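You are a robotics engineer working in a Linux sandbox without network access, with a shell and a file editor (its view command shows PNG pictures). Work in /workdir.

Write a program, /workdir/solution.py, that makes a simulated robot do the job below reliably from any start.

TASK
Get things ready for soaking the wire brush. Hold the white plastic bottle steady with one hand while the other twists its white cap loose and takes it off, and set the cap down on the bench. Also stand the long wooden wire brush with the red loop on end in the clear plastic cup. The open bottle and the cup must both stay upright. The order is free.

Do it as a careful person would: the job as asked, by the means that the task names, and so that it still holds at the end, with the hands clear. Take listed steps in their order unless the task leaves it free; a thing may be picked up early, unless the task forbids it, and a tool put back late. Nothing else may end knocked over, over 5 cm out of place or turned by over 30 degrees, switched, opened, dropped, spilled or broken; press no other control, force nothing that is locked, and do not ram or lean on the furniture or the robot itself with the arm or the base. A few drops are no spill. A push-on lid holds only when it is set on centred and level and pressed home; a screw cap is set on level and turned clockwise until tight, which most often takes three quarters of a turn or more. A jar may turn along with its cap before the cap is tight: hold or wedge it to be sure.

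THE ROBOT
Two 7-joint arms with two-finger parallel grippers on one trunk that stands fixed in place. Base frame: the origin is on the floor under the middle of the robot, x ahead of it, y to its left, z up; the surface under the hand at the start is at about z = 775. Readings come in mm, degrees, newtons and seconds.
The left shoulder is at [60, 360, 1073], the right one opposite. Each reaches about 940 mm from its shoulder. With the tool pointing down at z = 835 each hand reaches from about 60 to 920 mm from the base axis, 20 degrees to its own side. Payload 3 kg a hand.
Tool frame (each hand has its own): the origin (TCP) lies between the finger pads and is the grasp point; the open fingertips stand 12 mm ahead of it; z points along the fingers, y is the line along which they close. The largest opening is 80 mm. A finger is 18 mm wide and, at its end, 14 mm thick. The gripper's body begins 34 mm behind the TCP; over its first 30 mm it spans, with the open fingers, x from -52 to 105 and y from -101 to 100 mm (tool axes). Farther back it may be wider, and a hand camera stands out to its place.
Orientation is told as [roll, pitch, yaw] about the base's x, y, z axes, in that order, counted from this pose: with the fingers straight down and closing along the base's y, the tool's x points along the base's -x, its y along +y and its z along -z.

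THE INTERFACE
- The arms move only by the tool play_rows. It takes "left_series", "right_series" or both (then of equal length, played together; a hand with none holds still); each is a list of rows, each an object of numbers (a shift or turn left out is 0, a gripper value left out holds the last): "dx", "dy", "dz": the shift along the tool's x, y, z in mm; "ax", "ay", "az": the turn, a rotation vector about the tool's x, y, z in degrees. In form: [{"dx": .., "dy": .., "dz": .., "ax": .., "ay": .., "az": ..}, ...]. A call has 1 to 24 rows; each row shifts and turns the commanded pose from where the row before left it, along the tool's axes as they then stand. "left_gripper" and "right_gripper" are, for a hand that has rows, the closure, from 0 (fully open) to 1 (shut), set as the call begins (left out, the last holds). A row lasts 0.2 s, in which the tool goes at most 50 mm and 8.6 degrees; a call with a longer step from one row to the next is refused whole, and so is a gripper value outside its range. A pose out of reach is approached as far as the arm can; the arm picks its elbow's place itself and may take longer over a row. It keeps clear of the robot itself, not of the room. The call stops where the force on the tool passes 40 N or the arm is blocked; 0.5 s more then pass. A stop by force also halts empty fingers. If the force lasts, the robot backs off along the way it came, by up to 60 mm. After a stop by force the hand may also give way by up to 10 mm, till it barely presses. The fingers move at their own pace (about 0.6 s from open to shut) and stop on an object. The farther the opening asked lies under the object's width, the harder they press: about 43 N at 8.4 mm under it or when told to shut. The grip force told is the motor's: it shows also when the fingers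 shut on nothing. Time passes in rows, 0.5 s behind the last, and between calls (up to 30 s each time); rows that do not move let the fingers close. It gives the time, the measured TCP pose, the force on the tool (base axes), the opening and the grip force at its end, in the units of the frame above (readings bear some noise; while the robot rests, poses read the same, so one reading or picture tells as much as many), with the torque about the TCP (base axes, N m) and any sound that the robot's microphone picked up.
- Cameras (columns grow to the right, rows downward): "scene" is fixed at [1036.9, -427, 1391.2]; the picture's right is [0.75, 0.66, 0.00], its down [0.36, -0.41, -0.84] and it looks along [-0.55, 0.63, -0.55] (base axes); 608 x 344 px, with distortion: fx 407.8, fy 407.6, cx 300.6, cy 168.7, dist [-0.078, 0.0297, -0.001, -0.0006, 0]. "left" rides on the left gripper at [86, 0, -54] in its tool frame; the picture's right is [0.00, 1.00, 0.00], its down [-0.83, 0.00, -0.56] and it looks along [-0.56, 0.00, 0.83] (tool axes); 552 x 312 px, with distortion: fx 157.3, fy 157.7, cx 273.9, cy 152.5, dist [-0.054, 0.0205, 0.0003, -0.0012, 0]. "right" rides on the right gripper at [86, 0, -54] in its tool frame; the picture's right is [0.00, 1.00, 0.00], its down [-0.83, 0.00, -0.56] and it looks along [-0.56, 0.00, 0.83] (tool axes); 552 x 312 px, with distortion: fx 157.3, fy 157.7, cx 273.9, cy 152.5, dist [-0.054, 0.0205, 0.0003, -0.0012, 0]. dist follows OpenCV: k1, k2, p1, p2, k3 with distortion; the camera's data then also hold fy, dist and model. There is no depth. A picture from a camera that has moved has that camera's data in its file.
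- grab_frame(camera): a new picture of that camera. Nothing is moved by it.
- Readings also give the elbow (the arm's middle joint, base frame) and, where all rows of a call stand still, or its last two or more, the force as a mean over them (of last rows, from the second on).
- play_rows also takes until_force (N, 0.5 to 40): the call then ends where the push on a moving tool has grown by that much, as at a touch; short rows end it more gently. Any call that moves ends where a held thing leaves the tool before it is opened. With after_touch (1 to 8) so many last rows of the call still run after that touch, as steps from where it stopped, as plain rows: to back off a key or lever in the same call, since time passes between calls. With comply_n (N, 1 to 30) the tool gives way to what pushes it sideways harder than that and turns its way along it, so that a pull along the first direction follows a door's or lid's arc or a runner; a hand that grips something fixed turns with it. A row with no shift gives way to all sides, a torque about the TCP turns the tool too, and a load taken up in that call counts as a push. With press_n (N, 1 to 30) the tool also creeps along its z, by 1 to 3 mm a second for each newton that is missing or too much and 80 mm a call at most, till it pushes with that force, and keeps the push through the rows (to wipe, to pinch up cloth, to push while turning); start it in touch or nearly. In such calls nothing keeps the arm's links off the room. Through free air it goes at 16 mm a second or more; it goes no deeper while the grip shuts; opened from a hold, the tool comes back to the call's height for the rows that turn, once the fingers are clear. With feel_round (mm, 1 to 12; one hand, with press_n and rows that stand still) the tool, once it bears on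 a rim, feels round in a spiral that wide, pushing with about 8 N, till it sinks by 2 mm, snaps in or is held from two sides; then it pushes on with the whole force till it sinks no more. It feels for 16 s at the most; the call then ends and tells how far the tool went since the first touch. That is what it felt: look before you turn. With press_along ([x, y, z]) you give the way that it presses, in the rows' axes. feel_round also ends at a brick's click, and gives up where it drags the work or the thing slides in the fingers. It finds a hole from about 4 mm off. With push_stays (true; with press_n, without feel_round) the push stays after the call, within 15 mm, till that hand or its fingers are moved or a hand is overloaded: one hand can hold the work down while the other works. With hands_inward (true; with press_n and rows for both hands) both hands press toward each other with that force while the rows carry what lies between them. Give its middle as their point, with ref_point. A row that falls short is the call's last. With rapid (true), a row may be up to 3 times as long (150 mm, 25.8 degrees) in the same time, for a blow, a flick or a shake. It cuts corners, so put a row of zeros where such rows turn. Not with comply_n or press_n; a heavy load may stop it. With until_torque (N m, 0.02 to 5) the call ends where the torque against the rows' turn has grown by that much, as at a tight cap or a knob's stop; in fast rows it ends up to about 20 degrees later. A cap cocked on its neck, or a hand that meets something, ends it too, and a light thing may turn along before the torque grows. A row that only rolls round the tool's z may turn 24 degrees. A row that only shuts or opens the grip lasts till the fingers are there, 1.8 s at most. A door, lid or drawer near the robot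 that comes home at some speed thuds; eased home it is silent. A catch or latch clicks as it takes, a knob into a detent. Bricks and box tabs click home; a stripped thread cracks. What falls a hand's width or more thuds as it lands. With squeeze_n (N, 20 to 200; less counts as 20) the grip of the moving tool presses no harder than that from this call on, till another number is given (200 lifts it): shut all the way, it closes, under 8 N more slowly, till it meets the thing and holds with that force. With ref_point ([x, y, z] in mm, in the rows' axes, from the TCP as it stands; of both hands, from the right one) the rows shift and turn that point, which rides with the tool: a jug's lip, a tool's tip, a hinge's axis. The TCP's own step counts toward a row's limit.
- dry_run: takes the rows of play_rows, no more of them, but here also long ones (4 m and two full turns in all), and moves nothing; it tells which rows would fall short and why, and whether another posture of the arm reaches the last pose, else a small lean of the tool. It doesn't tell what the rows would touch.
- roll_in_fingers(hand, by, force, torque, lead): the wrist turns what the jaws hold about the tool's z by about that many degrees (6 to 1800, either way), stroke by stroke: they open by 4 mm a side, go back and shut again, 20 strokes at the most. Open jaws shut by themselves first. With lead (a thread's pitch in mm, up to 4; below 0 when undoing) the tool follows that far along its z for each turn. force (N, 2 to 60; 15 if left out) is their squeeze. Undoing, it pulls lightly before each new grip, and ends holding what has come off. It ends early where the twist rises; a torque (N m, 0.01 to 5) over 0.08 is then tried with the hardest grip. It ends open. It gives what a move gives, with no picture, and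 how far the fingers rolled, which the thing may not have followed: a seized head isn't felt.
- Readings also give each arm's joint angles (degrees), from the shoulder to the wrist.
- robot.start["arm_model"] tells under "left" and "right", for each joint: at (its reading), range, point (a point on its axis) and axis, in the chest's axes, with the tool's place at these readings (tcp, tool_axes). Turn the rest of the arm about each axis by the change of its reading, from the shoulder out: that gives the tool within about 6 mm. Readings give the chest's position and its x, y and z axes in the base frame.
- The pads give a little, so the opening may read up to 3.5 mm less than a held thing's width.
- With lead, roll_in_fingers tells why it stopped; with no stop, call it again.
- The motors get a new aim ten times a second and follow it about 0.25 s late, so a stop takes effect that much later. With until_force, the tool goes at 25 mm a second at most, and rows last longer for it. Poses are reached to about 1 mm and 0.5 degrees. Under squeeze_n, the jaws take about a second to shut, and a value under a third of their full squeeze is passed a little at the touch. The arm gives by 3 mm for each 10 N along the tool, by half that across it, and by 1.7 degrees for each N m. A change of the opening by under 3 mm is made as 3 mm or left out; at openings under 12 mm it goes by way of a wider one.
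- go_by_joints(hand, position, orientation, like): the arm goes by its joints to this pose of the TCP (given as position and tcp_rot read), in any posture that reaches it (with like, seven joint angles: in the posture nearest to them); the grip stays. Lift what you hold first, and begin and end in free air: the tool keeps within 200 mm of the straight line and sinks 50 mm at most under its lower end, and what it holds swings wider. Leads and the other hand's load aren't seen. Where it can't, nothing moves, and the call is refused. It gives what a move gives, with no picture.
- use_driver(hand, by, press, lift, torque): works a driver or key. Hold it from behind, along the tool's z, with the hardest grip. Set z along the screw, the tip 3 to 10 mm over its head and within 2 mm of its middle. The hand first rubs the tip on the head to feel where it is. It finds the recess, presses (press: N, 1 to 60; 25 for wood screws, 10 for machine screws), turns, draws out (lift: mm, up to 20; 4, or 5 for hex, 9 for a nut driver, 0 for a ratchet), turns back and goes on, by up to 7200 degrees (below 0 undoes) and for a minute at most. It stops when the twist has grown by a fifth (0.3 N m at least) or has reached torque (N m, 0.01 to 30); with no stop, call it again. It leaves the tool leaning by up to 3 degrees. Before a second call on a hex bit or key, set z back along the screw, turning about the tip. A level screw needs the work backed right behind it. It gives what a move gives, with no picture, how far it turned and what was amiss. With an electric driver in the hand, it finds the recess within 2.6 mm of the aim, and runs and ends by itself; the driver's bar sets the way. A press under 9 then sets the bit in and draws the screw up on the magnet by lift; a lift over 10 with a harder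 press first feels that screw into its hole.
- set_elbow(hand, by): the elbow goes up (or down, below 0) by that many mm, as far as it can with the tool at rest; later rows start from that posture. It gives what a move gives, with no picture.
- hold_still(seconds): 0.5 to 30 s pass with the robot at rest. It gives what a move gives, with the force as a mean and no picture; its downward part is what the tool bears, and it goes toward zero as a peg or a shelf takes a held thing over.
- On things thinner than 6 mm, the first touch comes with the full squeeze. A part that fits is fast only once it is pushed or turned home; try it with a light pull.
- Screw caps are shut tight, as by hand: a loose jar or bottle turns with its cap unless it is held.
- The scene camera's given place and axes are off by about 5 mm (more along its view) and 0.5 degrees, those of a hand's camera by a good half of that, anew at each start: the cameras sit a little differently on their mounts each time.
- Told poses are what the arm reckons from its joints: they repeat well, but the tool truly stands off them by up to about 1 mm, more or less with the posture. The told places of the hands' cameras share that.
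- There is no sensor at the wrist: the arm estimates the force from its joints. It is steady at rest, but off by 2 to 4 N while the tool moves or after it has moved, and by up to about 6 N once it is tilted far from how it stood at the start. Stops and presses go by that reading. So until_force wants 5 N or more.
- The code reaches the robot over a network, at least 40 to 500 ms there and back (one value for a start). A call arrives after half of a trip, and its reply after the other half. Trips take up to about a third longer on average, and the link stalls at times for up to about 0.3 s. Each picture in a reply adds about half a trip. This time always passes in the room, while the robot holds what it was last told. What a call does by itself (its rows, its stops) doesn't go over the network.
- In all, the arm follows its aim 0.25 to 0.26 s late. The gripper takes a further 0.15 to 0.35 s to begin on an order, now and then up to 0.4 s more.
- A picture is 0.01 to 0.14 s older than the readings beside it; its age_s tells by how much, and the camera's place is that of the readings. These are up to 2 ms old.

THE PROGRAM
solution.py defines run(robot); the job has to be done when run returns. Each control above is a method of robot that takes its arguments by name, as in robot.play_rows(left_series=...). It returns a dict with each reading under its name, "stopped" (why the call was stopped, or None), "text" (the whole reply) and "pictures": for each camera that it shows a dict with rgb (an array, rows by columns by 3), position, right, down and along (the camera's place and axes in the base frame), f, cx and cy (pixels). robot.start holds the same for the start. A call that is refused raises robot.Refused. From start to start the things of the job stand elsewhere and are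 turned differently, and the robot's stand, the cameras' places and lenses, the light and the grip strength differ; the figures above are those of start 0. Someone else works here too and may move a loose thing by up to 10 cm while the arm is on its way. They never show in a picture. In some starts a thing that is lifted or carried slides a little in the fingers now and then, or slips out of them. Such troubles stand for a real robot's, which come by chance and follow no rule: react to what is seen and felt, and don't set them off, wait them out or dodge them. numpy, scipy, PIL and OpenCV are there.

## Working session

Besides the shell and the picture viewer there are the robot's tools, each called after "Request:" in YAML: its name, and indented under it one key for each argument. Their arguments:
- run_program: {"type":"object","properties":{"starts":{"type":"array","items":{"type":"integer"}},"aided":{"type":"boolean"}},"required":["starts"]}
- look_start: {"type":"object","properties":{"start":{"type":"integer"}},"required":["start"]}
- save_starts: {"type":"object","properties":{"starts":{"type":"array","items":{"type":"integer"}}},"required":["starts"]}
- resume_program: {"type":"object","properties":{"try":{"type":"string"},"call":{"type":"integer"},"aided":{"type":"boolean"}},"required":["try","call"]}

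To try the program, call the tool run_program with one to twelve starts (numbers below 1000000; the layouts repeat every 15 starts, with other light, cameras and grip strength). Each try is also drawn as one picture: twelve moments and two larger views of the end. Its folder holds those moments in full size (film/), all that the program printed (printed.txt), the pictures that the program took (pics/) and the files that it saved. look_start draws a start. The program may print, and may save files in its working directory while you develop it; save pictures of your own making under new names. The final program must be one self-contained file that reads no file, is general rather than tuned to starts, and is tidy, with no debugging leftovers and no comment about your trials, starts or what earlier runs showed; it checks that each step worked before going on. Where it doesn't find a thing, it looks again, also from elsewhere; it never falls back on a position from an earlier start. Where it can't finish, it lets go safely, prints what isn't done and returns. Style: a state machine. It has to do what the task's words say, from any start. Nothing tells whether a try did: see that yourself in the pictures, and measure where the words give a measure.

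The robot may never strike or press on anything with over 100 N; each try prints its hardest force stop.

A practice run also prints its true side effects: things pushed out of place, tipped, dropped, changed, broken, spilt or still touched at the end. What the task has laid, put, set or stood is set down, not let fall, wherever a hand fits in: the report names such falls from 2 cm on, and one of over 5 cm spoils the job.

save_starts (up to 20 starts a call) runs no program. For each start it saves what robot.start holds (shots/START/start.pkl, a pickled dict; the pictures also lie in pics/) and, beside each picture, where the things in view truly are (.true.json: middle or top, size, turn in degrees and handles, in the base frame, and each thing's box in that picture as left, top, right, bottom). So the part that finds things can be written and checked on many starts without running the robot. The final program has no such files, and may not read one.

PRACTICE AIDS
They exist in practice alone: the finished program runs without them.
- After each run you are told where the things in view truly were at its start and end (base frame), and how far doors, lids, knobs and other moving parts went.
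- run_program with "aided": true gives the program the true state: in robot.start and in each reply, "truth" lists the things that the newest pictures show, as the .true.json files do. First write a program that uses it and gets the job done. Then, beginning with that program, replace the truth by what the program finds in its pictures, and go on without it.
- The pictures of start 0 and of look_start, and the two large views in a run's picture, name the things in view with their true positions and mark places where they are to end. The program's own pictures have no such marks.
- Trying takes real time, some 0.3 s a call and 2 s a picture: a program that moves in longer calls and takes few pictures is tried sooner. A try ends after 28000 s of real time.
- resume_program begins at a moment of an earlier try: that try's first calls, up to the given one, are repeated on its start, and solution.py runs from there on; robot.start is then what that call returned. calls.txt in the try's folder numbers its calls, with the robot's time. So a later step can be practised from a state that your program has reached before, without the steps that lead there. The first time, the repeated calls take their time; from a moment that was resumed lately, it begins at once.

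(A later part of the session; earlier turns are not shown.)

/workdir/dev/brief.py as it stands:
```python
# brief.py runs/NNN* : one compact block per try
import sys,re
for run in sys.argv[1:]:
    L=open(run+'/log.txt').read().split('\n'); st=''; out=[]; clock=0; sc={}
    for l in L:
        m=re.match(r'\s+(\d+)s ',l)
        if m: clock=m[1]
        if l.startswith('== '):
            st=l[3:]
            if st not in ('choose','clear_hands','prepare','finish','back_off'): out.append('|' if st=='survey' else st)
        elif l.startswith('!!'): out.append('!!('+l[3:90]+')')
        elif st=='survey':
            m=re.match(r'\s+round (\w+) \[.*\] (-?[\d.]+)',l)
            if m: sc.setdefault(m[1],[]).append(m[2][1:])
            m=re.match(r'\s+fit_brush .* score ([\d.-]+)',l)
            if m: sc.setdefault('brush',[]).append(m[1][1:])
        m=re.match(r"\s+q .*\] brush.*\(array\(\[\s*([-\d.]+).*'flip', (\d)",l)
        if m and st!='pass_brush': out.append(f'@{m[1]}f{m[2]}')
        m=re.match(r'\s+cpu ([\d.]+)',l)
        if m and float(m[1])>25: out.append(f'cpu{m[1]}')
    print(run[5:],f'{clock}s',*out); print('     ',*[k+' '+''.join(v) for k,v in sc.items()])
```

Request:
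run_program:
  starts: [300,301,303,304,305,306,309,310,311,312,313,314]
  aided: true

```text
start 300: the program ran to its end; ended at 359 s after 239 calls; force stops 0; side effects: none; picture: runs/044_start300/film.png
truly, at the start (base frame, mm): isopropyl bottle middle [530.0, 115.0, 854.0], turned 54.0 degrees; brass brush middle [803.0, 104.0, 786.0], turned 0.0 degrees; rinse cup middle [698.0, -48.0, 830.0], turned -15.0 degrees; isopropyl bottle cap middle [530.0, 115.0, 928.0], turned 54.0 degrees; filament dryer lid middle [670.0, -240.0, 888.0], turned to -0.0 degrees (shut 0.0, open 100.0); grey filament spool middle [572.0, 314.0, 808.0], turned -10.0 degrees; red filament spool middle [773.0, 326.0, 808.0], turned -12.0 degrees; silver filament spool middle [580.0, 516.0, 808.0], turned -57.0 degrees; filament dryer start button middle [818.0, -142.0, 819.0], slid to -0.0 (shut 0.0, open 4.0); filament dryer middle [685.0, -240.0, 808.0], turned 90.0 degrees; filament dryer plug middle [490.0, -140.0, 830.0], turned -6.0 degrees; filament dryer heat dial middle [823.0, -275.0, 824.0], turned to 0.0 degrees (shut 0.0, open 120.0); orange filament spool middle [783.0, 527.0, 808.0], turned -71.0 degrees; spent desiccant canister middle [890.0, -100.0, 801.0], turned 70.0 degrees; filament dryer power switch middle [830.0, -334.0, 822.0], turned to -0.0 degrees (shut 0.0, open 44.0); filament dryer cord middle [490.0, -287.0, 790.0]
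truly, at the end (base frame, mm): isopropyl bottle middle [530.0, 115.0, 854.0], turned 54.0 degrees; brass brush middle [674.0, -30.0, 878.0], turned 85.0 degrees; rinse cup middle [698.0, -48.0, 830.0], turned -15.0 degrees; empty spool middle [600.0, -534.0, 836.0], turned 10.0 degrees; silver filament spool middle [580.0, 516.0, 808.0], turned -57.0 degrees; winder take up turntable middle [600.0, -534.0, 800.0], turned to -0.0 degrees (shut 0.0, open 360.0); grey filament spool middle [572.0, 314.0, 808.0], turned -10.0 degrees; filament dryer cord middle [490.0, -287.0, 790.0]
truly, parts that move: filament dryer lid turns from 0 (shut) to 100 (open) degrees: -0 at the start, -0 to -0 on the way, -0 at the end; filament dryer start button slides from 0 (shut) to 4 (open) mm: -0 at the start, -0 to -0 on the way, -0 at the end; filament dryer heat dial turns from 0 (shut) to 120 (open) degrees: 0 at the start, 0 to 0 on the way, 0 at the end; filament dryer power switch turns from 0 (shut) to 44 (open) degrees: -0 at the start, -0 to -0 on the way, -0 at the end; winder take up turntable turns from 0 (shut) to 360 (open) degrees: -0 at the start, -0 to -0 on the way, -0 at the end; flush cutters handle turns from 0 (shut) to 19 (open) degrees: -0 at the start, -0 to -0 on the way, -0 at the end; flush cutters handle turns from 0 (shut) to 19 (open) degrees: -0 at the start, -0 to -0 on the way, -0 at the end; flush cutters handle turns from 0 (shut) to 19 (open) degrees: -0 at the start, -0 to -0 on the way, -0 at the end
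hold_bottle unscrew release_bottle set_cap_down take_brush pass_brush stand_brush Done.

start 301: the program ran to its end; ended at 567 s after 336 calls; force stops 0; side effects: none; picture: runs/044_start301/film.png
truly, at the start (base frame, mm): isopropyl bottle middle [376.0, -45.0, 854.0], turned -63.0 degrees; brass brush middle [845.0, 7.0, 786.0], turned -79.0 degrees; rinse cup middle [538.0, 32.0, 830.0], turned 26.0 degrees; filament dryer lid middle [520.0, -240.0, 888.0], turned to -0.0 degrees (shut 0.0, open 100.0); isopropyl bottle cap middle [376.0, -45.0, 928.0], turned -63.0 degrees; filament dryer middle [535.0, -240.0, 808.0], turned 90.0 degrees; filament dryer start button middle [668.0, -142.0, 819.0], slid to -0.0 (shut 0.0, open 4.0); filament dryer heat dial middle [673.0, -275.0, 824.0], turned to 0.0 degrees (shut 0.0, open 120.0); grey filament spool middle [422.0, 314.0, 808.0], turned -10.0 degrees; red filament spool middle [623.0, 326.0, 808.0], turned -12.0 degrees; filament dryer plug middle [340.0, -140.0, 830.0], turned -6.0 degrees; filament dryer power switch middle [680.0, -334.0, 822.0], turned to -0.0 degrees (shut 0.0, open 44.0); spent desiccant canister middle [740.0, -100.0, 801.0], turned 70.0 degrees; filament dryer cord middle [340.0, -287.0, 790.0]; spent desiccant canister middle [790.0, -100.0, 801.0], turned 70.0 degrees; flush cutters handle middle [726.0, 152.0, 780.0], turned to -0.0 degrees (shut 0.0, open 19.0)
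truly, at the end (base frame, mm): isopropyl bottle middle [375.0, -45.0, 854.0], turned -64.0 degrees; brass brush middle [539.0, 11.0, 881.0], turned 17.0 degrees; rinse cup middle [538.0, 32.0, 830.0], turned 26.0 degrees; empty spool middle [450.0, -534.0, 836.0], turned 10.0 degrees; silver filament spool middle [430.0, 516.0, 808.0], turned -57.0 degrees; winder take up turntable middle [450.0, -534.0, 800.0], turned to -0.0 degrees (shut 0.0, open 360.0); filament dryer lid middle [520.0, -240.0, 888.0], turned to -0.0 degrees (shut 0.0, open 100.0); spool winder crank middle [633.0, -650.0, 894.0], turned to -0.0 degrees (shut 0.0, open 360.0); grey filament spool middle [422.0, 314.0, 808.0], turned -10.0 degrees; filament dryer cord middle [340.0, -287.0, 790.0]; white filament spool middle [425.0, 717.0, 808.0], turned -92.0 degrees; orange filament spool middle [633.0, 527.0, 808.0], turned -71.0 degrees
truly, parts that move: filament dryer lid turns from 0 (shut) to 100 (open) degrees: -0 at the start, -0 to -0 on the way, -0 at the end; filament dryer start button slides from 0 (shut) to 4 (open) mm: -0 at the start, -0 to -0 on the way, -0 at the end; filament dryer heat dial turns from 0 (shut) to 120 (open) degrees: 0 at the start, 0 to 0 on the way, 0 at the end; filament dryer power switch turns from 0 (shut) to 44 (open) degrees: -0 at the start, -0 to -0 on the way, -0 at the end; flush cutters handle turns from 0 (shut) to 19 (open) degrees: -0 at the start, -0 to -0 on the way, -0 at the end; winder take up turntable turns from 0 (shut) to 360 (open) degrees: -0 at the start, -0 to -0 on the way, -0 at the end; spool winder crank turns from 0 (shut) to 360 (open) degrees: -0 at the start, -0 to -0 on the way, -0 at the end; flush cutters handle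 turns from 0 (shut) to 19 (open) degrees: -0 at the start, -0 to -0 on the way, -0 at the end
hold_bottle unscrew release_bottle set_cap_down push_brush push_brush take_brush pass_brush stand_brush Done.

start 303: the program ran to its end; ended at 359 s after 216 calls; force stops 0; side effects: none; picture: runs/044_start303/film.png
truly, at the start (base frame, mm): isopropyl bottle middle [638.0, 74.0, 854.0], turned -86.0 degrees; brass brush middle [883.0, -49.0, 786.0], turned -102.0 degrees; rinse cup middle [705.0, -78.0, 830.0], turned 153.0 degrees; filament dryer lid middle [670.0, -290.0, 888.0], turned to -0.0 degrees (shut 0.0, open 100.0); isopropyl bottle cap middle [638.0, 74.0, 928.0], turned -86.0 degrees; grey filament spool middle [572.0, 264.0, 808.0], turned -10.0 degrees; filament dryer plug middle [490.0, -190.0, 830.0], turned -6.0 degrees; filament dryer middle [685.0, -290.0, 808.0], turned 90.0 degrees; red filament spool middle [773.0, 276.0, 808.0], turned -12.0 degrees; filament dryer start button middle [818.0, -192.0, 819.0], slid to -0.0 (shut 0.0, open 4.0); silver filament spool middle [580.0, 466.0, 808.0], turned -57.0 degrees; filament dryer heat dial middle [823.0, -325.0, 824.0], turned to 0.0 degrees (shut 0.0, open 120.0); filament dryer power switch middle [830.0, -384.0, 822.0], turned to -0.0 degrees (shut 0.0, open 44.0); filament dryer cord middle [490.0, -337.0, 790.0]
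truly, at the end (base frame, mm): isopropyl bottle middle [639.0, 75.0, 854.0], turned -86.0 degrees; brass brush middle [725.0, -80.0, 877.0], turned 79.0 degrees; rinse cup middle [705.0, -78.0, 830.0], turned 153.0 degrees; empty spool middle [600.0, -584.0, 836.0], turned 10.0 degrees; silver filament spool middle [580.0, 466.0, 808.0], turned -57.0 degrees; filament dryer cord middle [490.0, -337.0, 790.0]; filament dryer lid middle [670.0, -290.0, 888.0], turned to -0.0 degrees (shut 0.0, open 100.0); winder take up turntable middle [600.0, -584.0, 800.0], turned to -0.0 degrees (shut 0.0, open 360.0)
truly, parts that move: filament dryer lid turns from 0 (shut) to 100 (open) degrees: -0 at the start, -0 to -0 on the way, -0 at the end; filament dryer start button slides from 0 (shut) to 4 (open) mm: -0 at the start, -0 to -0 on the way, -0 at the end; filament dryer heat dial turns from 0 (shut) to 120 (open) degrees: 0 at the start, 0 to 0 on the way, 0 at the end; filament dryer power switch turns from 0 (shut) to 44 (open) degrees: -0 at the start, -0 to -0 on the way, -0 at the end; winder take up turntable turns from 0 (shut) to 360 (open) degrees: -0 at the start, -0 to -0 on the way, -0 at the end; flush cutters handle turns from 0 (shut) to 19 (open) degrees: -0 at the start, -0 to -0 on the way, -0 at the end; flush cutters handle turns from 0 (shut) to 19 (open) degrees: -0 at the start, -0 to -0 on the way, -0 at the end; flush cutters handle turns from 0 (shut) to 19 (open) degrees: -0 at the start, -0 to -0 on the way, -0 at the end
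hold_bottle unscrew release_bottle set_cap_down take_brush stand_brush Done.

start 304: the program ran to its end; ended at 601 s after 302 calls; force stops 0; side effects: none; picture: runs/044_start304/film.png
truly, at the start (base frame, mm): isopropyl bottle middle [652.0, -35.0, 854.0], turned 150.0 degrees; brass brush middle [896.0, 56.0, 786.0], turned -86.0 degrees; rinse cup middle [635.0, 102.0, 830.0], turned -75.0 degrees; isopropyl bottle cap middle [652.0, -35.0, 928.0], turned 150.0 degrees; filament dryer lid middle [620.0, -240.0, 888.0], turned to -0.0 degrees (shut 0.0, open 100.0); filament dryer plug middle [440.0, -140.0, 830.0], turned -6.0 degrees; grey filament spool middle [522.0, 314.0, 808.0], turned -10.0 degrees; red filament spool middle [723.0, 326.0, 808.0], turned -12.0 degrees; filament dryer middle [635.0, -240.0, 808.0], turned 90.0 degrees; filament dryer cord middle [440.0, -287.0, 790.0]; silver filament spool middle [530.0, 516.0, 808.0], turned -57.0 degrees; filament dryer start button middle [768.0, -142.0, 819.0], slid to -0.0 (shut 0.0, open 4.0)
truly, at the end (base frame, mm): isopropyl bottle middle [652.0, -36.0, 854.0], turned 150.0 degrees; brass brush middle [632.0, 127.0, 881.0], turned -40.0 degrees; rinse cup middle [635.0, 102.0, 830.0], turned -75.0 degrees; empty spool middle [550.0, -534.0, 836.0], turned 10.0 degrees; silver filament spool middle [530.0, 516.0, 808.0], turned -57.0 degrees; winder take up turntable middle [550.0, -534.0, 800.0], turned to -0.0 degrees (shut 0.0, open 360.0); grey filament spool middle [522.0, 314.0, 808.0], turned -10.0 degrees; filament dryer cord middle [440.0, -287.0, 790.0]; filament dryer lid middle [620.0, -240.0, 888.0], turned to -0.0 degrees (shut 0.0,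 open 100.0)
truly, parts that move: filament dryer lid turns from 0 (shut) to 100 (open) degrees: -0 at the start, -0 to -0 on the way, -0 at the end; filament dryer start button slides from 0 (shut) to 4 (open) mm: -0 at the start, -0 to -0 on the way, -0 at the end; winder take up turntable turns from 0 (shut) to 360 (open) degrees: -0 at the start, -0 to -0 on the way, -0 at the end; flush cutters handle turns from 0 (shut) to 19 (open) degrees: -0 at the start, -0 to -0 on the way, -0 at the end; flush cutters handle turns from 0 (shut) to 19 (open) degrees: -0 at the start, -0 to -0 on the way, -0 at the end; filament dryer heat dial turns from 0 (shut) to 120 (open) degrees: 0 at the start, 0 to 0 on the way, 0 at the end; filament dryer power switch turns from 0 (shut) to 44 (open) degrees: -0 at the start, -0 to -0 on the way, -0 at the end; flush cutters handle turns from 0 (shut) to 19 (open) degrees: -0 at the start, -0 to -0 on the way, -0 at the end
move_bottle hold_bottle unscrew release_bottle set_cap_down take_brush stand_brush return_bottle Done.

start 305: the program ran to its end; ended at 717 s after 459 calls; force stops 0; side effects: none; picture: runs/044_start305/film.png
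truly, at the start (base frame, mm): isopropyl bottle middle [410.0, -97.0, 854.0], turned 121.0 degrees; brass brush middle [808.0, -57.0, 786.0], turned -107.0 degrees; rinse cup middle [427.0, 80.0, 830.0], turned 95.0 degrees; isopropyl bottle cap middle [410.0, -97.0, 928.0], turned 120.0 degrees; filament dryer lid middle [570.0, -290.0, 888.0], turned to -0.0 degrees (shut 0.0, open 100.0); filament dryer plug middle [390.0, -190.0, 830.0], turned -6.0 degrees; red filament spool middle [673.0, 276.0, 808.0], turned -12.0 degrees; grey filament spool middle [472.0, 264.0, 808.0], turned -10.0 degrees; filament dryer middle [585.0, -290.0, 808.0], turned 90.0 degrees; filament dryer cord middle [390.0, -337.0, 790.0]
truly, at the end (base frame, mm): isopropyl bottle middle [412.0, -97.0, 854.0], turned 121.0 degrees; brass brush middle [450.0, 88.0, 882.0], turned -114.0 degrees; rinse cup middle [427.0, 80.0, 830.0], turned 95.0 degrees; empty spool middle [500.0, -584.0, 836.0], turned 10.0 degrees; silver filament spool middle [480.0, 466.0, 808.0], turned -57.0 degrees; filament dryer lid middle [570.0, -290.0, 888.0], turned to -0.0 degrees (shut 0.0, open 100.0); winder take up turntable middle [500.0, -584.0, 800.0], turned to -0.0 degrees (shut 0.0, open 360.0); filament dryer cord middle [390.0, -337.0, 790.0]; white filament spool middle [475.0, 667.0, 808.0], turned -92.0 degrees; grey filament spool middle [472.0, 264.0, 808.0], turned -10.0 degrees
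truly, parts that move: filament dryer lid turns from 0 (shut) to 100 (open) degrees: -0 at the start, -0 to -0 on the way, -0 at the end; winder take up turntable turns from 0 (shut) to 360 (open) degrees: -0 at the start, -0 to -0 on the way, -0 at the end; flush cutters handle turns from 0 (shut) to 19 (open) degrees: -0 at the start, -0 to -0 on the way, -0 at the end; flush cutters handle turns from 0 (shut) to 19 (open) degrees: -0 at the start, -0 to -0 on the way, -0 at the end; filament dryer start button slides from 0 (shut) to 4 (open) mm: -0 at the start, -0 to -0 on the way, -0 at the end; filament dryer heat dial turns from 0 (shut) to 120 (open) degrees: 0 at the start, 0 to 0 on the way, 0 at the end; filament dryer power switch turns from 0 (shut) to 44 (open) degrees: -0 at the start, -0 to -0 on the way, -0 at the end; flush cutters handle turns from 0 (shut) to 19 (open) degrees: -0 at the start, -0 to -0 on the way, -0 at the end
move_bottle hold_bottle HOLD_BOTTLE: the bottle isn't seen where it was
back_off hold_bottle HOLD_BOTTLE: the bottle isn't seen where it was
back_off hold_bottle unscrew release_bottle set_cap_down return_bottle take_brush TAKE_BRUSH: the brush isn't seen as it lay
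back_off take_brush stand_brush Done.

start 306: the program ran to its end; ended at 845 s after 498 calls; force stops 0; side effects: none; picture: runs/044_start306/film.png
truly, at the start (base frame, mm): isopropyl bottle middle [541.0, -86.0, 854.0], turned 89.0 degrees; brass brush middle [531.0, 91.0, 786.0], turned 79.0 degrees; rinse cup middle [713.0, 69.0, 830.0], turned -70.0 degrees; isopropyl bottle cap middle [541.0, -86.0, 928.0], turned 89.0 degrees; filament dryer plug middle [490.0, -190.0, 830.0], turned -6.0 degrees; filament dryer lid middle [670.0, -290.0, 888.0], turned to -0.0 degrees (shut 0.0, open 100.0); grey filament spool middle [572.0, 264.0, 808.0], turned -10.0 degrees; filament dryer cord middle [490.0, -337.0, 790.0]; red filament spool middle [773.0, 276.0, 808.0], turned -12.0 degrees; filament dryer middle [685.0, -290.0, 808.0], turned 90.0 degrees; silver filament spool middle [580.0, 466.0, 808.0], turned -57.0 degrees
truly, at the end (base frame, mm): isopropyl bottle middle [541.0, -89.0, 854.0], turned 93.0 degrees; brass brush middle [719.0, 87.0, 877.0], turned 155.0 degrees; rinse cup middle [713.0, 69.0, 830.0], turned -70.0 degrees; empty spool middle [600.0, -584.0, 836.0], turned 10.0 degrees; silver filament spool middle [580.0, 466.0, 808.0], turned -57.0 degrees; filament dryer cord middle [490.0, -337.0, 790.0]; filament dryer lid middle [670.0, -290.0, 888.0], turned to -0.0 degrees (shut 0.0, open 100.0); winder take up turntable middle [600.0, -584.0, 800.0], turned to -0.0 degrees (shut 0.0, open 360.0)
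truly, parts that move: filament dryer lid turns from 0 (shut) to 100 (open) degrees: -0 at the start, -0 to -0 on the way, -0 at the end; winder take up turntable turns from 0 (shut) to 360 (open) degrees: -0 at the start, -0 to -0 on the way, -0 at the end; flush cutters handle turns from 0 (shut) to 19 (open) degrees: -0 at the start, -0 to -0 on the way, -0 at the end; flush cutters handle turns from 0 (shut) to 19 (open) degrees: -0 at the start, -0 to -0 on the way, -0 at the end; flush cutters handle turns from 0 (shut) to 19 (open) degrees: -0 at the start, -0 to -0 on the way, -0 at the end; filament dryer start button slides from 0 (shut) to 4 (open) mm: -0 at the start, -0 to -0 on the way, -0 at the end; filament dryer heat dial turns from 0 (shut) to 120 (open) degrees: 0 at the start, 0 to 0 on the way, 0 at the end; filament dryer power switch turns from 0 (shut) to 44 (open) degrees: -0 at the start, -0 to -0 on the way, -0 at the end
hold_bottle unscrew release_bottle set_cap_down take_brush TAKE_BRUSH: the brush isn't seen as it lay
back_off take_brush TAKE_BRUSH: the left hand was stopped in row 6 (left hand): the held thing left the tool; the commanded pose is now the measured one
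back_off take_brush TAKE_BRUSH: the brush isn't seen as it lay
back_off take_brush lay_brush_down take_brush pass_brush stand_brush Done.

start 309: the program ran to its end; ended at 503 s after 265 calls; force stops 0; side effects: none; picture: runs/044_start309/film.png
truly, at the start (base frame, mm): isopropyl bottle middle [409.0, 81.0, 854.0], turned 43.0 degrees; brass brush middle [819.0, -82.0, 786.0], turned -87.0 degrees; rinse cup middle [536.0, 73.0, 830.0], turned 39.0 degrees; filament dryer lid middle [570.0, -290.0, 888.0], turned to -0.0 degrees (shut 0.0, open 100.0); isopropyl bottle cap middle [409.0, 81.0, 928.0], turned 43.0 degrees; filament dryer plug middle [390.0, -190.0, 830.0], turned -6.0 degrees; grey filament spool middle [472.0, 264.0, 808.0], turned -10.0 degrees; filament dryer middle [585.0, -290.0, 808.0], turned 90.0 degrees; silver filament spool middle [480.0, 466.0, 808.0], turned -57.0 degrees; red filament spool middle [673.0, 276.0, 808.0], turned -12.0 degrees; filament dryer heat dial middle [723.0, -325.0, 824.0], turned to 0.0 degrees (shut 0.0, open 120.0); filament dryer cord middle [390.0, -337.0, 790.0]; spent desiccant canister middle [790.0, -150.0, 801.0], turned 70.0 degrees; orange filament spool middle [683.0, 477.0, 808.0], turned -71.0 degrees; filament dryer power switch middle [730.0, -384.0, 822.0], turned to -0.0 degrees (shut 0.0, open 44.0)
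truly, at the end (base frame, mm): isopropyl bottle middle [408.0, 79.0, 854.0], turned 43.0 degrees; brass brush middle [552.0, 89.0, 881.0], turned -134.0 degrees; rinse cup middle [536.0, 73.0, 830.0], turned 39.0 degrees; empty spool middle [500.0, -584.0, 836.0], turned 10.0 degrees; silver filament spool middle [480.0, 466.0, 808.0], turned -57.0 degrees; filament dryer lid middle [570.0, -290.0, 888.0], turned to -0.0 degrees (shut 0.0, open 100.0); winder take up turntable middle [500.0, -584.0, 800.0], turned to -0.0 degrees (shut 0.0, open 360.0); filament dryer cord middle [390.0, -337.0, 790.0]; white filament spool middle [475.0, 667.0, 808.0], turned -92.0 degrees; grey filament spool middle [472.0, 264.0, 808.0], turned -10.0 degrees
truly, parts that move: filament dryer lid turns from 0 (shut) to 100 (open) degrees: -0 at the start, -0 to -0 on the way, -0 at the end; filament dryer heat dial turns from 0 (shut) to 120 (open) degrees: 0 at the start, 0 to 0 on the way, 0 at the end; filament dryer power switch turns from 0 (shut) to 44 (open) degrees: -0 at the start, -0 to -0 on the way, -0 at the end; winder take up turntable turns from 0 (shut) to 360 (open) degrees: -0 at the start, -0 to -0 on the way, -0 at the end; flush cutters handle turns from 0 (shut) to 19 (open) degrees: -0 at the start, -0 to -0 on the way, -0 at the end; flush cutters handle turns from 0 (shut) to 19 (open) degrees: -0 at the start, -0 to -0 on the way, -0 at the end; filament dryer start button slides from 0 (shut) to 4 (open) mm: -0 at the start, -0 to -0 on the way, -0 at the end; flush cutters handle turns from 0 (shut) to 19 (open) degrees: -0 at the start, -0 to -0 on the way, -0 at the end
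hold_bottle unscrew release_bottle set_cap_down push_brush PUSH_BRUSH: the brush isn't seen as it lay
back_off take_brush stand_brush Done.

start 310: the program ran to its end; ended at 802 s after 428 calls; force stops 0; side effects: brass brush was dropped, not set down; picture: runs/044_start310/film.png
truly, at the start (base frame, mm): isopropyl bottle middle [603.0, -7.0, 854.0], turned -111.0 degrees; brass brush middle [753.0, 4.0, 786.0], turned 0.0 degrees; rinse cup middle [837.0, -40.0, 830.0], turned -109.0 degrees; filament dryer lid middle [620.0, -340.0, 888.0], turned to -0.0 degrees (shut 0.0, open 100.0); filament dryer middle [635.0, -340.0, 808.0], turned 90.0 degrees; filament dryer plug middle [440.0, -240.0, 830.0], turned -6.0 degrees; filament dryer heat dial middle [773.0, -375.0, 824.0], turned to 0.0 degrees (shut 0.0, open 120.0); filament dryer start button middle [768.0, -242.0, 819.0], slid to -0.0 (shut 0.0, open 4.0); isopropyl bottle cap middle [603.0, -7.0, 928.0], turned -111.0 degrees; filament dryer power switch middle [780.0, -434.0, 822.0], turned to -0.0 degrees (shut 0.0, open 44.0); filament dryer cord middle [440.0, -387.0, 790.0]; grey filament spool middle [522.0, 214.0, 808.0], turned -10.0 degrees; silver filament spool middle [530.0, 416.0, 808.0], turned -57.0 degrees; spent desiccant canister middle [840.0, -200.0, 801.0], turned 70.0 degrees; empty spool middle [550.0, -634.0, 836.0], turned 10.0 degrees; red filament spool middle [723.0, 226.0, 808.0], turned -12.0 degrees
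truly, at the end (base frame, mm): isopropyl bottle middle [602.0, -7.0, 854.0], turned -111.0 degrees; brass brush middle [868.0, 130.0, 786.0], turned 39.0 degrees; rinse cup middle [833.0, -50.0, 830.0], turned -114.0 degrees; filament dryer lid middle [620.0, -340.0, 888.0], turned to -0.0 degrees (shut 0.0, open 100.0); silver filament spool middle [530.0, 416.0, 808.0], turned -57.0 degrees; filament dryer cord middle [440.0, -387.0, 790.0]; empty spool middle [550.0, -634.0, 836.0], turned 10.0 degrees; white filament spool middle [525.0, 617.0, 808.0], turned -92.0 degrees; filament dryer plug middle [440.0, -240.0, 830.0], turned -6.0 degrees; winder take up turntable middle [550.0, -634.0, 800.0], turned to -0.0 degrees (shut 0.0, open 360.0)
truly, parts that move: filament dryer lid turns from 0 (shut) to 100 (open) degrees: -0 at the start, -0 to -0 on the way, -0 at the end; filament dryer heat dial turns from 0 (shut) to 120 (open) degrees: 0 at the start, 0 to 0 on the way, 0 at the end; filament dryer start button slides from 0 (shut) to 4 (open) mm: -0 at the start, -0 to -0 on the way, -0 at the end; filament dryer power switch turns from 0 (shut) to 44 (open) degrees: -0 at the start, -0 to -0 on the way, -0 at the end; winder take up turntable turns from 0 (shut) to 360 (open) degrees: -0 at the start, -0 to -0 on the way, -0 at the end; flush cutters handle turns from 0 (shut) to 19 (open) degrees: -0 at the start, -0 to -0 on the way, -0 at the end; flush cutters handle turns from 0 (shut) to 19 (open) degrees: -0 at the start, -0 to -0 on the way, -0 at the end; flush cutters handle turns from 0 (shut) to 19 (open) degrees: -0 at the start, -0 to -0 on the way, -0 at the end
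hold_bottle unscrew release_bottle set_cap_down drag_brush take_brush TAKE_BRUSH: the brush isn't seen as it lay
back_off take_brush TAKE_BRUSH: the right hand was stopped in row 8 (right hand): the held thing left the tool; the commanded pose is now the measured one
back_off push_brush take_brush stand_brush STAND_BRUSH: the right hand was stopped in row 4 (right hand): the held thing left the tool; the commanded pose is now the measured one
back_off Not done: the brush is not in the cup

start 311: the program ran to its end; ended at 704 s after 443 calls; force stops 0; side effects: none; picture: runs/044_start311/film.png
truly, at the start (base frame, mm): isopropyl bottle middle [581.0, -125.0, 854.0], turned 171.0 degrees; brass brush middle [595.0, 54.0, 786.0], turned 92.0 degrees; rinse cup middle [715.0, -54.0, 830.0], turned 136.0 degrees; isopropyl bottle cap middle [581.0, -125.0, 928.0], turned 171.0 degrees; grey filament spool middle [572.0, 214.0, 808.0], turned -10.0 degrees; filament dryer lid middle [670.0, -340.0, 888.0], turned to -0.0 degrees (shut 0.0, open 100.0); filament dryer plug middle [490.0, -240.0, 830.0], turned -6.0 degrees; red filament spool middle [773.0, 226.0, 808.0], turned -12.0 degrees; silver filament spool middle [580.0, 416.0, 808.0], turned -57.0 degrees; filament dryer cord middle [490.0, -387.0, 790.0]; filament dryer middle [685.0, -340.0, 808.0], turned 90.0 degrees
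truly, at the end (base frame, mm): isopropyl bottle middle [581.0, -125.0, 854.0], turned 171.0 degrees; brass brush middle [724.0, -34.0, 880.0], turned 151.0 degrees; rinse cup middle [715.0, -54.0, 830.0], turned 136.0 degrees; filament dryer cord middle [490.0, -387.0, 790.0]; silver filament spool middle [580.0, 416.0, 808.0], turned -57.0 degrees; filament dryer lid middle [670.0, -340.0, 888.0], turned to -0.0 degrees (shut 0.0, open 100.0); empty spool middle [600.0, -634.0, 836.0], turned 10.0 degrees; white filament spool middle [575.0, 617.0, 808.0], turned -92.0 degrees; filament dryer plug middle [490.0, -240.0, 830.0], turned -6.0 degrees
truly, parts that move: filament dryer lid turns from 0 (shut) to 100 (open) degrees: -0 at the start, -0 to -0 on the way, -0 at the end; flush cutters handle turns from 0 (shut) to 19 (open) degrees: -0 at the start, -0 to -0 on the way, -0 at the end; flush cutters handle turns from 0 (shut) to 19 (open) degrees: -0 at the start, -0 to -0 on the way, -0 at the end; flush cutters handle turns from 0 (shut) to 19 (open) degrees: -0 at the start, -0 to -0 on the way, -0 at the end; filament dryer start button slides from 0 (shut) to 4 (open) mm: -0 at the start, -0 to -0 on the way, -0 at the end; filament dryer heat dial turns from 0 (shut) to 120 (open) degrees: 0 at the start, 0 to 0 on the way, 0 at the end; filament dryer power switch turns from 0 (shut) to 44 (open) degrees: -0 at the start, -0 to -0 on the way, -0 at the end
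hold_bottle unscrew release_bottle set_cap_down push_brush take_brush lay_brush_down take_brush TAKE_BRUSH: the left hand was stopped in row 7 (left hand): the held thing left the tool; the commanded pose is now the measured one
back_off take_brush pass_brush stand_brush Done.

start 312: the program ran to its end; ended at 444 s after 259 calls; force stops 0; side effects: none; picture: runs/044_start312/film.png
truly, at the start (base frame, mm): isopropyl bottle middle [523.0, 19.0, 854.0], turned 51.0 degrees; brass brush middle [846.0, -54.0, 786.0], turned 80.0 degrees; rinse cup middle [642.0, 40.0, 830.0], turned 63.0 degrees; filament dryer lid middle [620.0, -290.0, 888.0], turned to -0.0 degrees (shut 0.0, open 100.0); isopropyl bottle cap middle [523.0, 19.0, 928.0], turned 51.0 degrees; grey filament spool middle [522.0, 264.0, 808.0], turned -10.0 degrees; filament dryer middle [635.0, -290.0, 808.0], turned 90.0 degrees; red filament spool middle [723.0, 276.0, 808.0], turned -12.0 degrees; filament dryer plug middle [440.0, -190.0, 830.0], turned -6.0 degrees; filament dryer heat dial middle [773.0, -325.0, 824.0], turned to 0.0 degrees (shut 0.0, open 120.0); silver filament spool middle [530.0, 466.0, 808.0], turned -57.0 degrees; filament dryer power switch middle [780.0, -384.0, 822.0], turned to -0.0 degrees (shut 0.0, open 44.0); filament dryer start button middle [768.0, -192.0, 819.0], slid to -0.0 (shut 0.0, open 4.0); filament dryer cord middle [440.0, -337.0, 790.0]; orange filament spool middle [733.0, 477.0, 808.0], turned -71.0 degrees
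truly, at the end (base frame, mm): isopropyl bottle middle [522.0, 18.0, 854.0], turned 51.0 degrees; brass brush middle [645.0, 59.0, 878.0], turned 142.0 degrees; rinse cup middle [642.0, 40.0, 830.0], turned 63.0 degrees; empty spool middle [550.0, -584.0, 836.0], turned 10.0 degrees; silver filament spool middle [530.0, 466.0, 808.0], turned -57.0 degrees; filament dryer lid middle [620.0, -290.0, 888.0], turned to -0.0 degrees (shut 0.0, open 100.0); filament dryer cord middle [440.0, -337.0, 790.0]; winder take up turntable middle [550.0, -584.0, 800.0], turned to -0.0 degrees (shut 0.0, open 360.0); white filament spool middle [525.0, 667.0, 808.0], turned -92.0 degrees; grey filament spool middle [522.0, 264.0, 808.0], turned -10.0 degrees
truly, parts that move: filament dryer lid turns from 0 (shut) to 100 (open) degrees: -0 at the start, -0 to -0 on the way, -0 at the end; filament dryer heat dial turns from 0 (shut) to 120 (open) degrees: 0 at the start, 0 to 0 on the way, 0 at the end; filament dryer power switch turns from 0 (shut) to 44 (open) degrees: -0 at the start, -0 to -0 on the way, -0 at the end; filament dryer start button slides from 0 (shut) to 4 (open) mm: -0 at the start, -0 to -0 on the way, -0 at the end; winder take up turntable turns from 0 (shut) to 360 (open) degrees: -0 at the start, -0 to -0 on the way, -0 at the end; flush cutters handle turns from 0 (shut) to 19 (open) degrees: -0 at the start, -0 to -0 on the way, -0 at the end; flush cutters handle turns from 0 (shut) to 19 (open) degrees: -0 at the start, -0 to -0 on the way, -0 at the end; flush cutters handle turns from 0 (shut) to 19 (open) degrees: -0 at the start, -0 to -0 on the way, -0 at the end
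hold_bottle unscrew release_bottle set_cap_down take_brush pass_brush stand_brush Done.

start 313: the program ran to its end; ended at 352 s after 237 calls; force stops 0; side effects: none; picture: runs/044_start313/film.png
truly, at the start (base frame, mm): isopropyl bottle middle [595.0, 76.0, 854.0], turned 10.0 degrees; brass brush middle [803.0, 54.0, 786.0], turned 0.0 degrees; rinse cup middle [707.0, -27.0, 830.0], turned -29.0 degrees; filament dryer lid middle [670.0, -290.0, 888.0], turned to -0.0 degrees (shut 0.0, open 100.0); filament dryer middle [685.0, -290.0, 808.0], turned 90.0 degrees; filament dryer plug middle [490.0, -190.0, 830.0], turned -6.0 degrees; isopropyl bottle cap middle [595.0, 76.0, 928.0], turned 10.0 degrees; filament dryer cord middle [490.0, -337.0, 790.0]; grey filament spool middle [572.0, 264.0, 808.0], turned -10.0 degrees; filament dryer start button middle [818.0, -192.0, 819.0], slid to -0.0 (shut 0.0, open 4.0); silver filament spool middle [580.0, 466.0, 808.0], turned -57.0 degrees; red filament spool middle [773.0, 276.0, 808.0], turned -12.0 degrees; empty spool middle [600.0, -584.0, 836.0], turned 10.0 degrees
truly, at the end (base frame, mm): isopropyl bottle middle [595.0, 76.0, 854.0], turned 10.0 degrees; brass brush middle [708.0, -48.0, 878.0], turned -2.0 degrees; rinse cup middle [707.0, -27.0, 830.0], turned -29.0 degrees; empty spool middle [600.0, -584.0, 836.0], turned 10.0 degrees; silver filament spool middle [580.0, 466.0, 808.0], turned -57.0 degrees; filament dryer cord middle [490.0, -337.0, 790.0]; filament dryer lid middle [670.0, -290.0, 888.0], turned to -0.0 degrees (shut 0.0, open 100.0); winder take up turntable middle [600.0, -584.0, 800.0], turned to -0.0 degrees (shut 0.0, open 360.0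)
truly, parts that move: filament dryer lid turns from 0 (shut) to 100 (open) degrees: -0 at the start, -0 to -0 on the way, -0 at the end; filament dryer start button slides from 0 (shut) to 4 (open) mm: -0 at the start, -0 to -0 on the way, -0 at the end; winder take up turntable turns from 0 (shut) to 360 (open) degrees: -0 at the start, -0 to -0 on the way, -0 at the end; flush cutters handle turns from 0 (shut) to 19 (open) degrees: -0 at the start, -0 to -0 on the way, -0 at the end; flush cutters handle turns from 0 (shut) to 19 (open) degrees: -0 at the start, -0 to -0 on the way, -0 at the end; flush cutters handle turns from 0 (shut) to 19 (open) degrees: -0 at the start, -0 to -0 on the way, -0 at the end; filament dryer heat dial turns from 0 (shut) to 120 (open) degrees: 0 at the start, 0 to 0 on the way, 0 at the end
hold_bottle unscrew release_bottle set_cap_down take_brush pass_brush stand_brush Done.

start 314: the program ran to its end; ended at 437 s after 263 calls; force stops 0; side effects: none; picture: runs/044_start314/film.png
truly, at the start (base frame, mm): isopropyl bottle middle [411.0, 81.0, 854.0], turned -62.0 degrees; brass brush middle [845.0, -1.0, 786.0], turned -71.0 degrees; rinse cup middle [470.0, -91.0, 830.0], turned -2.0 degrees; filament dryer lid middle [570.0, -290.0, 888.0], turned to -0.0 degrees (shut 0.0, open 100.0); filament dryer start button middle [718.0, -192.0, 819.0], slid to -0.0 (shut 0.0, open 4.0); isopropyl bottle cap middle [411.0, 81.0, 928.0], turned -62.0 degrees; filament dryer heat dial middle [723.0, -325.0, 824.0], turned to 0.0 degrees (shut 0.0, open 120.0); filament dryer middle [585.0, -290.0, 808.0], turned 90.0 degrees; spent desiccant canister middle [790.0, -150.0, 801.0], turned 70.0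 degrees; filament dryer power switch middle [730.0, -384.0, 822.0], turned to -0.0 degrees (shut 0.0, open 44.0); spent desiccant canister middle [840.0, -150.0, 801.0], turned 70.0 degrees; grey filament spool middle [472.0, 264.0, 808.0], turned -10.0 degrees; filament dryer plug middle [390.0, -190.0, 830.0], turned -6.0 degrees; untrimmed phone stand middle [820.0, -370.0, 815.0], turned 90.0 degrees; filament dryer cord middle [390.0, -337.0, 790.0]; red filament spool middle [673.0, 276.0, 808.0], turned -12.0 degrees
truly, at the end (base frame, mm): isopropyl bottle middle [411.0, 81.0, 854.0], turned -63.0 degrees; brass brush middle [447.0, -93.0, 881.0], turned -90.0 degrees; rinse cup middle [470.0, -91.0, 830.0], turned -2.0 degrees; empty spool middle [500.0, -584.0, 836.0], turned 10.0 degrees; silver filament spool middle [480.0, 466.0, 808.0], turned -57.0 degrees; filament dryer lid middle [570.0, -290.0, 888.0], turned to -0.0 degrees (shut 0.0, open 100.0); winder take up turntable middle [500.0, -584.0, 800.0], turned to -0.0 degrees (shut 0.0, open 360.0); filament dryer cord middle [390.0, -337.0, 790.0]; white filament spool middle [475.0, 667.0, 808.0], turned -92.0 degrees; grey filament spool middle [472.0, 264.0, 808.0], turned -10.0 degrees
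truly, parts that move: filament dryer lid turns from 0 (shut) to 100 (open) degrees: -0 at the start, -0 to -0 on the way, -0 at the end; filament dryer start button slides from 0 (shut) to 4 (open) mm: -0 at the start, -0 to -0 on the way, -0 at the end; filament dryer heat dial turns from 0 (shut) to 120 (open) degrees: 0 at the start, 0 to 0 on the way, 0 at the end; filament dryer power switch turns from 0 (shut) to 44 (open) degrees: -0 at the start, -0 to -0 on the way, -0 at the end; winder take up turntable turns from 0 (shut) to 360 (open) degrees: -0 at the start, -0 to -0 on the way, -0 at the end; flush cutters handle turns from 0 (shut) to 19 (open) degrees: -0 at the start, -0 to -0 on the way, -0 at the end; flush cutters handle turns from 0 (shut) to 19 (open) degrees: -0 at the start, -0 to -0 on the way, -0 at the end; flush cutters handle turns from 0 (shut) to 19 (open) degrees: -0 at the start, -0 to -0 on the way, -0 at the end
hold_bottle unscrew release_bottle set_cap_down push_brush take_brush stand_brush Done.
```

```bash
cd /workdir; ls runs | tail -15; python dev/brief.py runs/044_start310; tail -60 runs/044_start310/log.txt
```

```text
042_start220
042_start224
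043_start211
044_start300
044_start301
044_start303
044_start304
044_start305
044_start306
044_start309
044_start310
044_start311
044_start312
044_start313
044_start314
044_start310 802s | hold_bottle unscrew release_bottle set_cap_down | drag_brush | take_brush !!(the brush isn't seen as it lay) | take_brush @-68.4f0 !!(the right hand was stopped in row 8 (right hand): the held thing left the tool; the com) | push_brush | take_brush @-67.1f0 stand_brush !!(the right hand was stopped in row 4 (right hand): the held thing left the tool; the com) | cpu59.5
      bottle .57.54.54.55.54.54.53.54.55 cup .74.71.71.72.72.71.69.70.70 brush .34.16.14.24.20.18.30.09.09.00.00.01.33.15.13.24.20.19.28.09.09.00.00.01.32.14.14.20.19.17.25.08.10.01.01.01.59.30.26.44.29.26.56.19.19.00.00.00.34.15.13.21.20.21.26.09.11.00.00.00.36.14.14.20.19.17.27.10.10.00.00.00.06.06.06.15.17.11.00.06.06.01.00.00.04.04.04.14.12.13.04.05.00.00.00.00.03.03.03.14.12.13.03.03.03.01.01.00 cap .80.80.80.79.80.80.82.82
   747s go_by_joints left [ 399.6  480.6 1179.7] F=[-0.8 -1.1  0.2] gap=79.9   
   751s play_rows right [ 300.3  -10.7 1131.6] F=[-1.7 -1.7  0.6] gap=79.9 L5=18  
   752s play_rows right [ 300.8   -9.5 1130.4] F=[-1.1 -2.1  0.7] gap=79.9 L5=18  
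   shot 161 right
   755s play_rows right [ 469.4  -10.8 1129.5] F=[-1.3 -0.9  0.8] gap=79.9   
   shot 162 right
   759s play_rows right [ 649.7   -9.  1130.2] F=[-1.4 -1.7  0.1] gap=79.9   
   shot 163 right
   762s go_by_joints right [ 399.8 -479.8 1180.4] F=[-1.7 -0.4  1.1] gap=79.9   
    round bottle [603.  -8.] 0.54 
    round cup [835.5 -49. ] 0.70 
    round cap [481.    0.8] 0.82 
    fit_brush [1031.9  294.4  775. ] score 0.04 centre [1031.9  294.4  786. ] truth [868.0, 130.0, 786.0] turn [0.  0.  1.2] tipshift [-4.3 -2.5  0. ]
    fit_brush [1024.9  302.4  775. ] score 0.04 centre [1024.9  302.4  786. ] truth [868.0, 130.0, 786.0] turn [ 0.  0. -1.] tipshift [-10.9  -4.5   0. ]
    fit_brush [1032.9  297.8  775. ] score 0.04 centre [1032.9  297.8  786. ] truth [868.0, 130.0, 786.0] turn [ 0.   0.  15.8] tipshift [-10.6 -27.    0. ]
    fit_brush [840.  130.8 793. ] score 0.14 centre [839.9 128.6 782.2] truth [868.0, 130.0, 786.0] turn [ 0.  -0.5  2.5] tipshift [-3.  -1.4  0. ]
    fit_brush [ 914.5 -192.3  793. ] score 0.12 centre [ 914.8 -190.1  782.2] truth [868.0, 130.0, 786.0] turn [-0.  -0.7  3.1] tipshift [-1.   2.4  0. ]
    fit_brush [ 768.5 -201.1  793. ] score 0.13 centre [ 768.4 -203.4  782.2] truth [868.0, 130.0, 786.0] turn [ 0.   0.2 -0.9] tipshift [-2.5  0.5  0. ]
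    fit_brush [1034.7  306.6  787.5] score 0.04 centre [1032.4  297.1  792.5] truth [868.0, 130.0, 786.0] turn [ 0.  -5.5  2.8] tipshift [-1.2 -8.9  0. ]
    fit_brush [1055.1  200.5  787.5] score 0.05 centre [1045.5  198.5  792.5] truth [868.0, 130.0, 786.0] turn [ 0.  -1.7  0.9] tipshift [ 2.1 -2.5  0. ]
    fit_brush [1007.1  196.4  787.5] score 0.00 centre [1016.9  195.8  792.5] truth [868.0, 130.0, 786.0] turn [ 0.  16.6 -8.5] tipshift [-51.3  -8.8   0. ]
    fit_brush [815.6 -69.7 879.7] score 0.00 centre [809.5 -78.8 879.6] truth [868.0, 130.0, 786.0] turn [-17.3  -6.2  11.3] tipshift [  6.2 -31.5  -0.9]
    fit_brush [808.4 -51.9 875.2] score 0.00 centre [818.3 -50.  879.7] truth [868.0, 130.0, 786.0] turn [-27.5  -7.4  -5.7] tipshift [ 16.9 -20.8  11.1]
    fit_brush [809.1 -49.9 884.3] score 0.00 centre [813.4 -59.7 886.9] truth [868.0, 130.0, 786.0] turn [  4.4 -10.    3.4] tipshift [ 19.9 -19.4   8.9]
   783s play_rows left [ 339.2  259.8 1109.6] F=[-2.5 -0.5 -0.7] gap=79.9   
   shot 164 left
   786s play_rows left [ 560.7  258.8 1109.5] F=[-0.9 -1.6 -0.6] gap=79.9   
   shot 165 left
   788s play_rows left [ 760.   260.8 1110.6] F=[ 0.2 -1.6 -2.5] gap=79.9   
   shot 166 left
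   791s go_by_joints left [ 399.9  479.7 1179.5] F=[-2.1 -1.8 -2.2] gap=79.9   
   794s play_rows right [ 340.2 -259.3 1110.9] F=[-1.6 -0.1  0.6] gap=79.9   
   shot 167 right
   796s play_rows right [ 560.5 -260.  1109.9] F=[-1.4 -0.2  1. ] gap=79.9   
   shot 168 right
   799s play_rows right [ 759.9 -260.6 1111.2] F=[-1.3 -0.9 -0.2] gap=79.9 L4=39  
   shot 169 right
   802s go_by_joints right [ 399.3 -479.9 1180.3] F=[-1.6  0.1  1.1] gap=79.9   
    round bottle [602.8  -7.8] 0.55 
    round cup [834.8 -49.5] 0.70 
    round cap [480.5   0.8] 0.82 
    fit_brush [861.9 120.3 775. ] score 0.03 centre [861.9 120.3 786. ] truth [868.0, 130.0, 786.0] turn [0.  0.  8.2] tipshift [ 5.1 17.1  0. ]
    fit_brush [1031.9  282.7  775. ] score 0.03 centre [1031.9  282.7  786. ] truth [868.0, 130.0, 786.0] turn [0.  0.  4.9] tipshift [-8.   0.8  0. ]
    fit_brush [1021.1  286.8  775. ] score 0.03 centre [1021.1  286.8  786. ] truth [868.0, 130.0, 786.0] turn [0. 0. 2.] tipshift [-0.6  4.9  0. ]
    fit_brush [837.9 132.6 793. ] score 0.14 centre [837.8 130.4 782.2] truth [868.0, 130.0, 786.0] turn [ 0.  -0.8  3.7] tipshift [ 0.9 -4.8  0. ]
    fit_brush [867.8 112.1 793. ] score 0.12 centre [868.3 109.8 782.2] truth [868.0, 130.0, 786.0] turn [ 0.  -0.3  1.4] tipshift [-5.5 -1.1  0. ]
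    fit_brush [873.1 130.8 793. ] score 0.13 centre [871.4 129.3 782.2] truth [868.0, 130.0, 786.0] turn [ 0.   0.2 -1.1] tipshift [2.  3.2 0. ]
    fit_brush [1032.   299.4  787.5] score 0.03 centre [1028.8  290.1  792.5] truth [868.0, 130.0, 786.0] turn [-0.  -9.8  5. ] tipshift [ -7.3 -17.4   0. ]
    fit_brush [1013.6  271.6  787.5] score 0.03 centre [1019.   279.8  792.5] truth [868.0, 130.0, 786.0] turn [ 0.   2.7 -1.4] tipshift [-4.4 -9.   0. ]
    fit_brush [1037.9  289.7  787.5] score 0.03 centre [1028.5  287.   792.5] truth [868.0, 130.0, 786.0] turn [-0.  -0.8  0.4] tipshift [-0.6  2.8  0. ]
    fit_brush [825.  -42.3 873.6] score 0.01 centre [817.2 -49.3 870.2] truth [868.0, 130.0, 786.0] turn [11.5  1.4  6.8] tipshift [19.5 -8.2  4.8]
    fit_brush [824.2 -32.  873.6] score 0.01 centre [819.4 -41.6 871.5] truth [868.0, 130.0, 786.0] turn [40.4  5.6  8.7] tipshift [28.3 13.5  3.1]
    fit_brush [814.8 -68.3 880.7] score 0.00 centre [808.8 -77.6 880.4] truth [868.0, 130.0, 786.0] turn [-17.6  -5.3  10.9] tipshift [  6.7 -28.   -0. ]
   cpu 59.5
scene [602.8  -7.8 775. ] [834.8 -49.5 775. ] [480.5   0.8 775. ] None None
truth [602.0, -7.0, 854.0] [833.0, -50.0, 830.0] [480.0, 1.0, 783.0] [868.0, 130.0, 786.0]
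== choose
   cpu 0.0
== finish
   cpu 0.0
```

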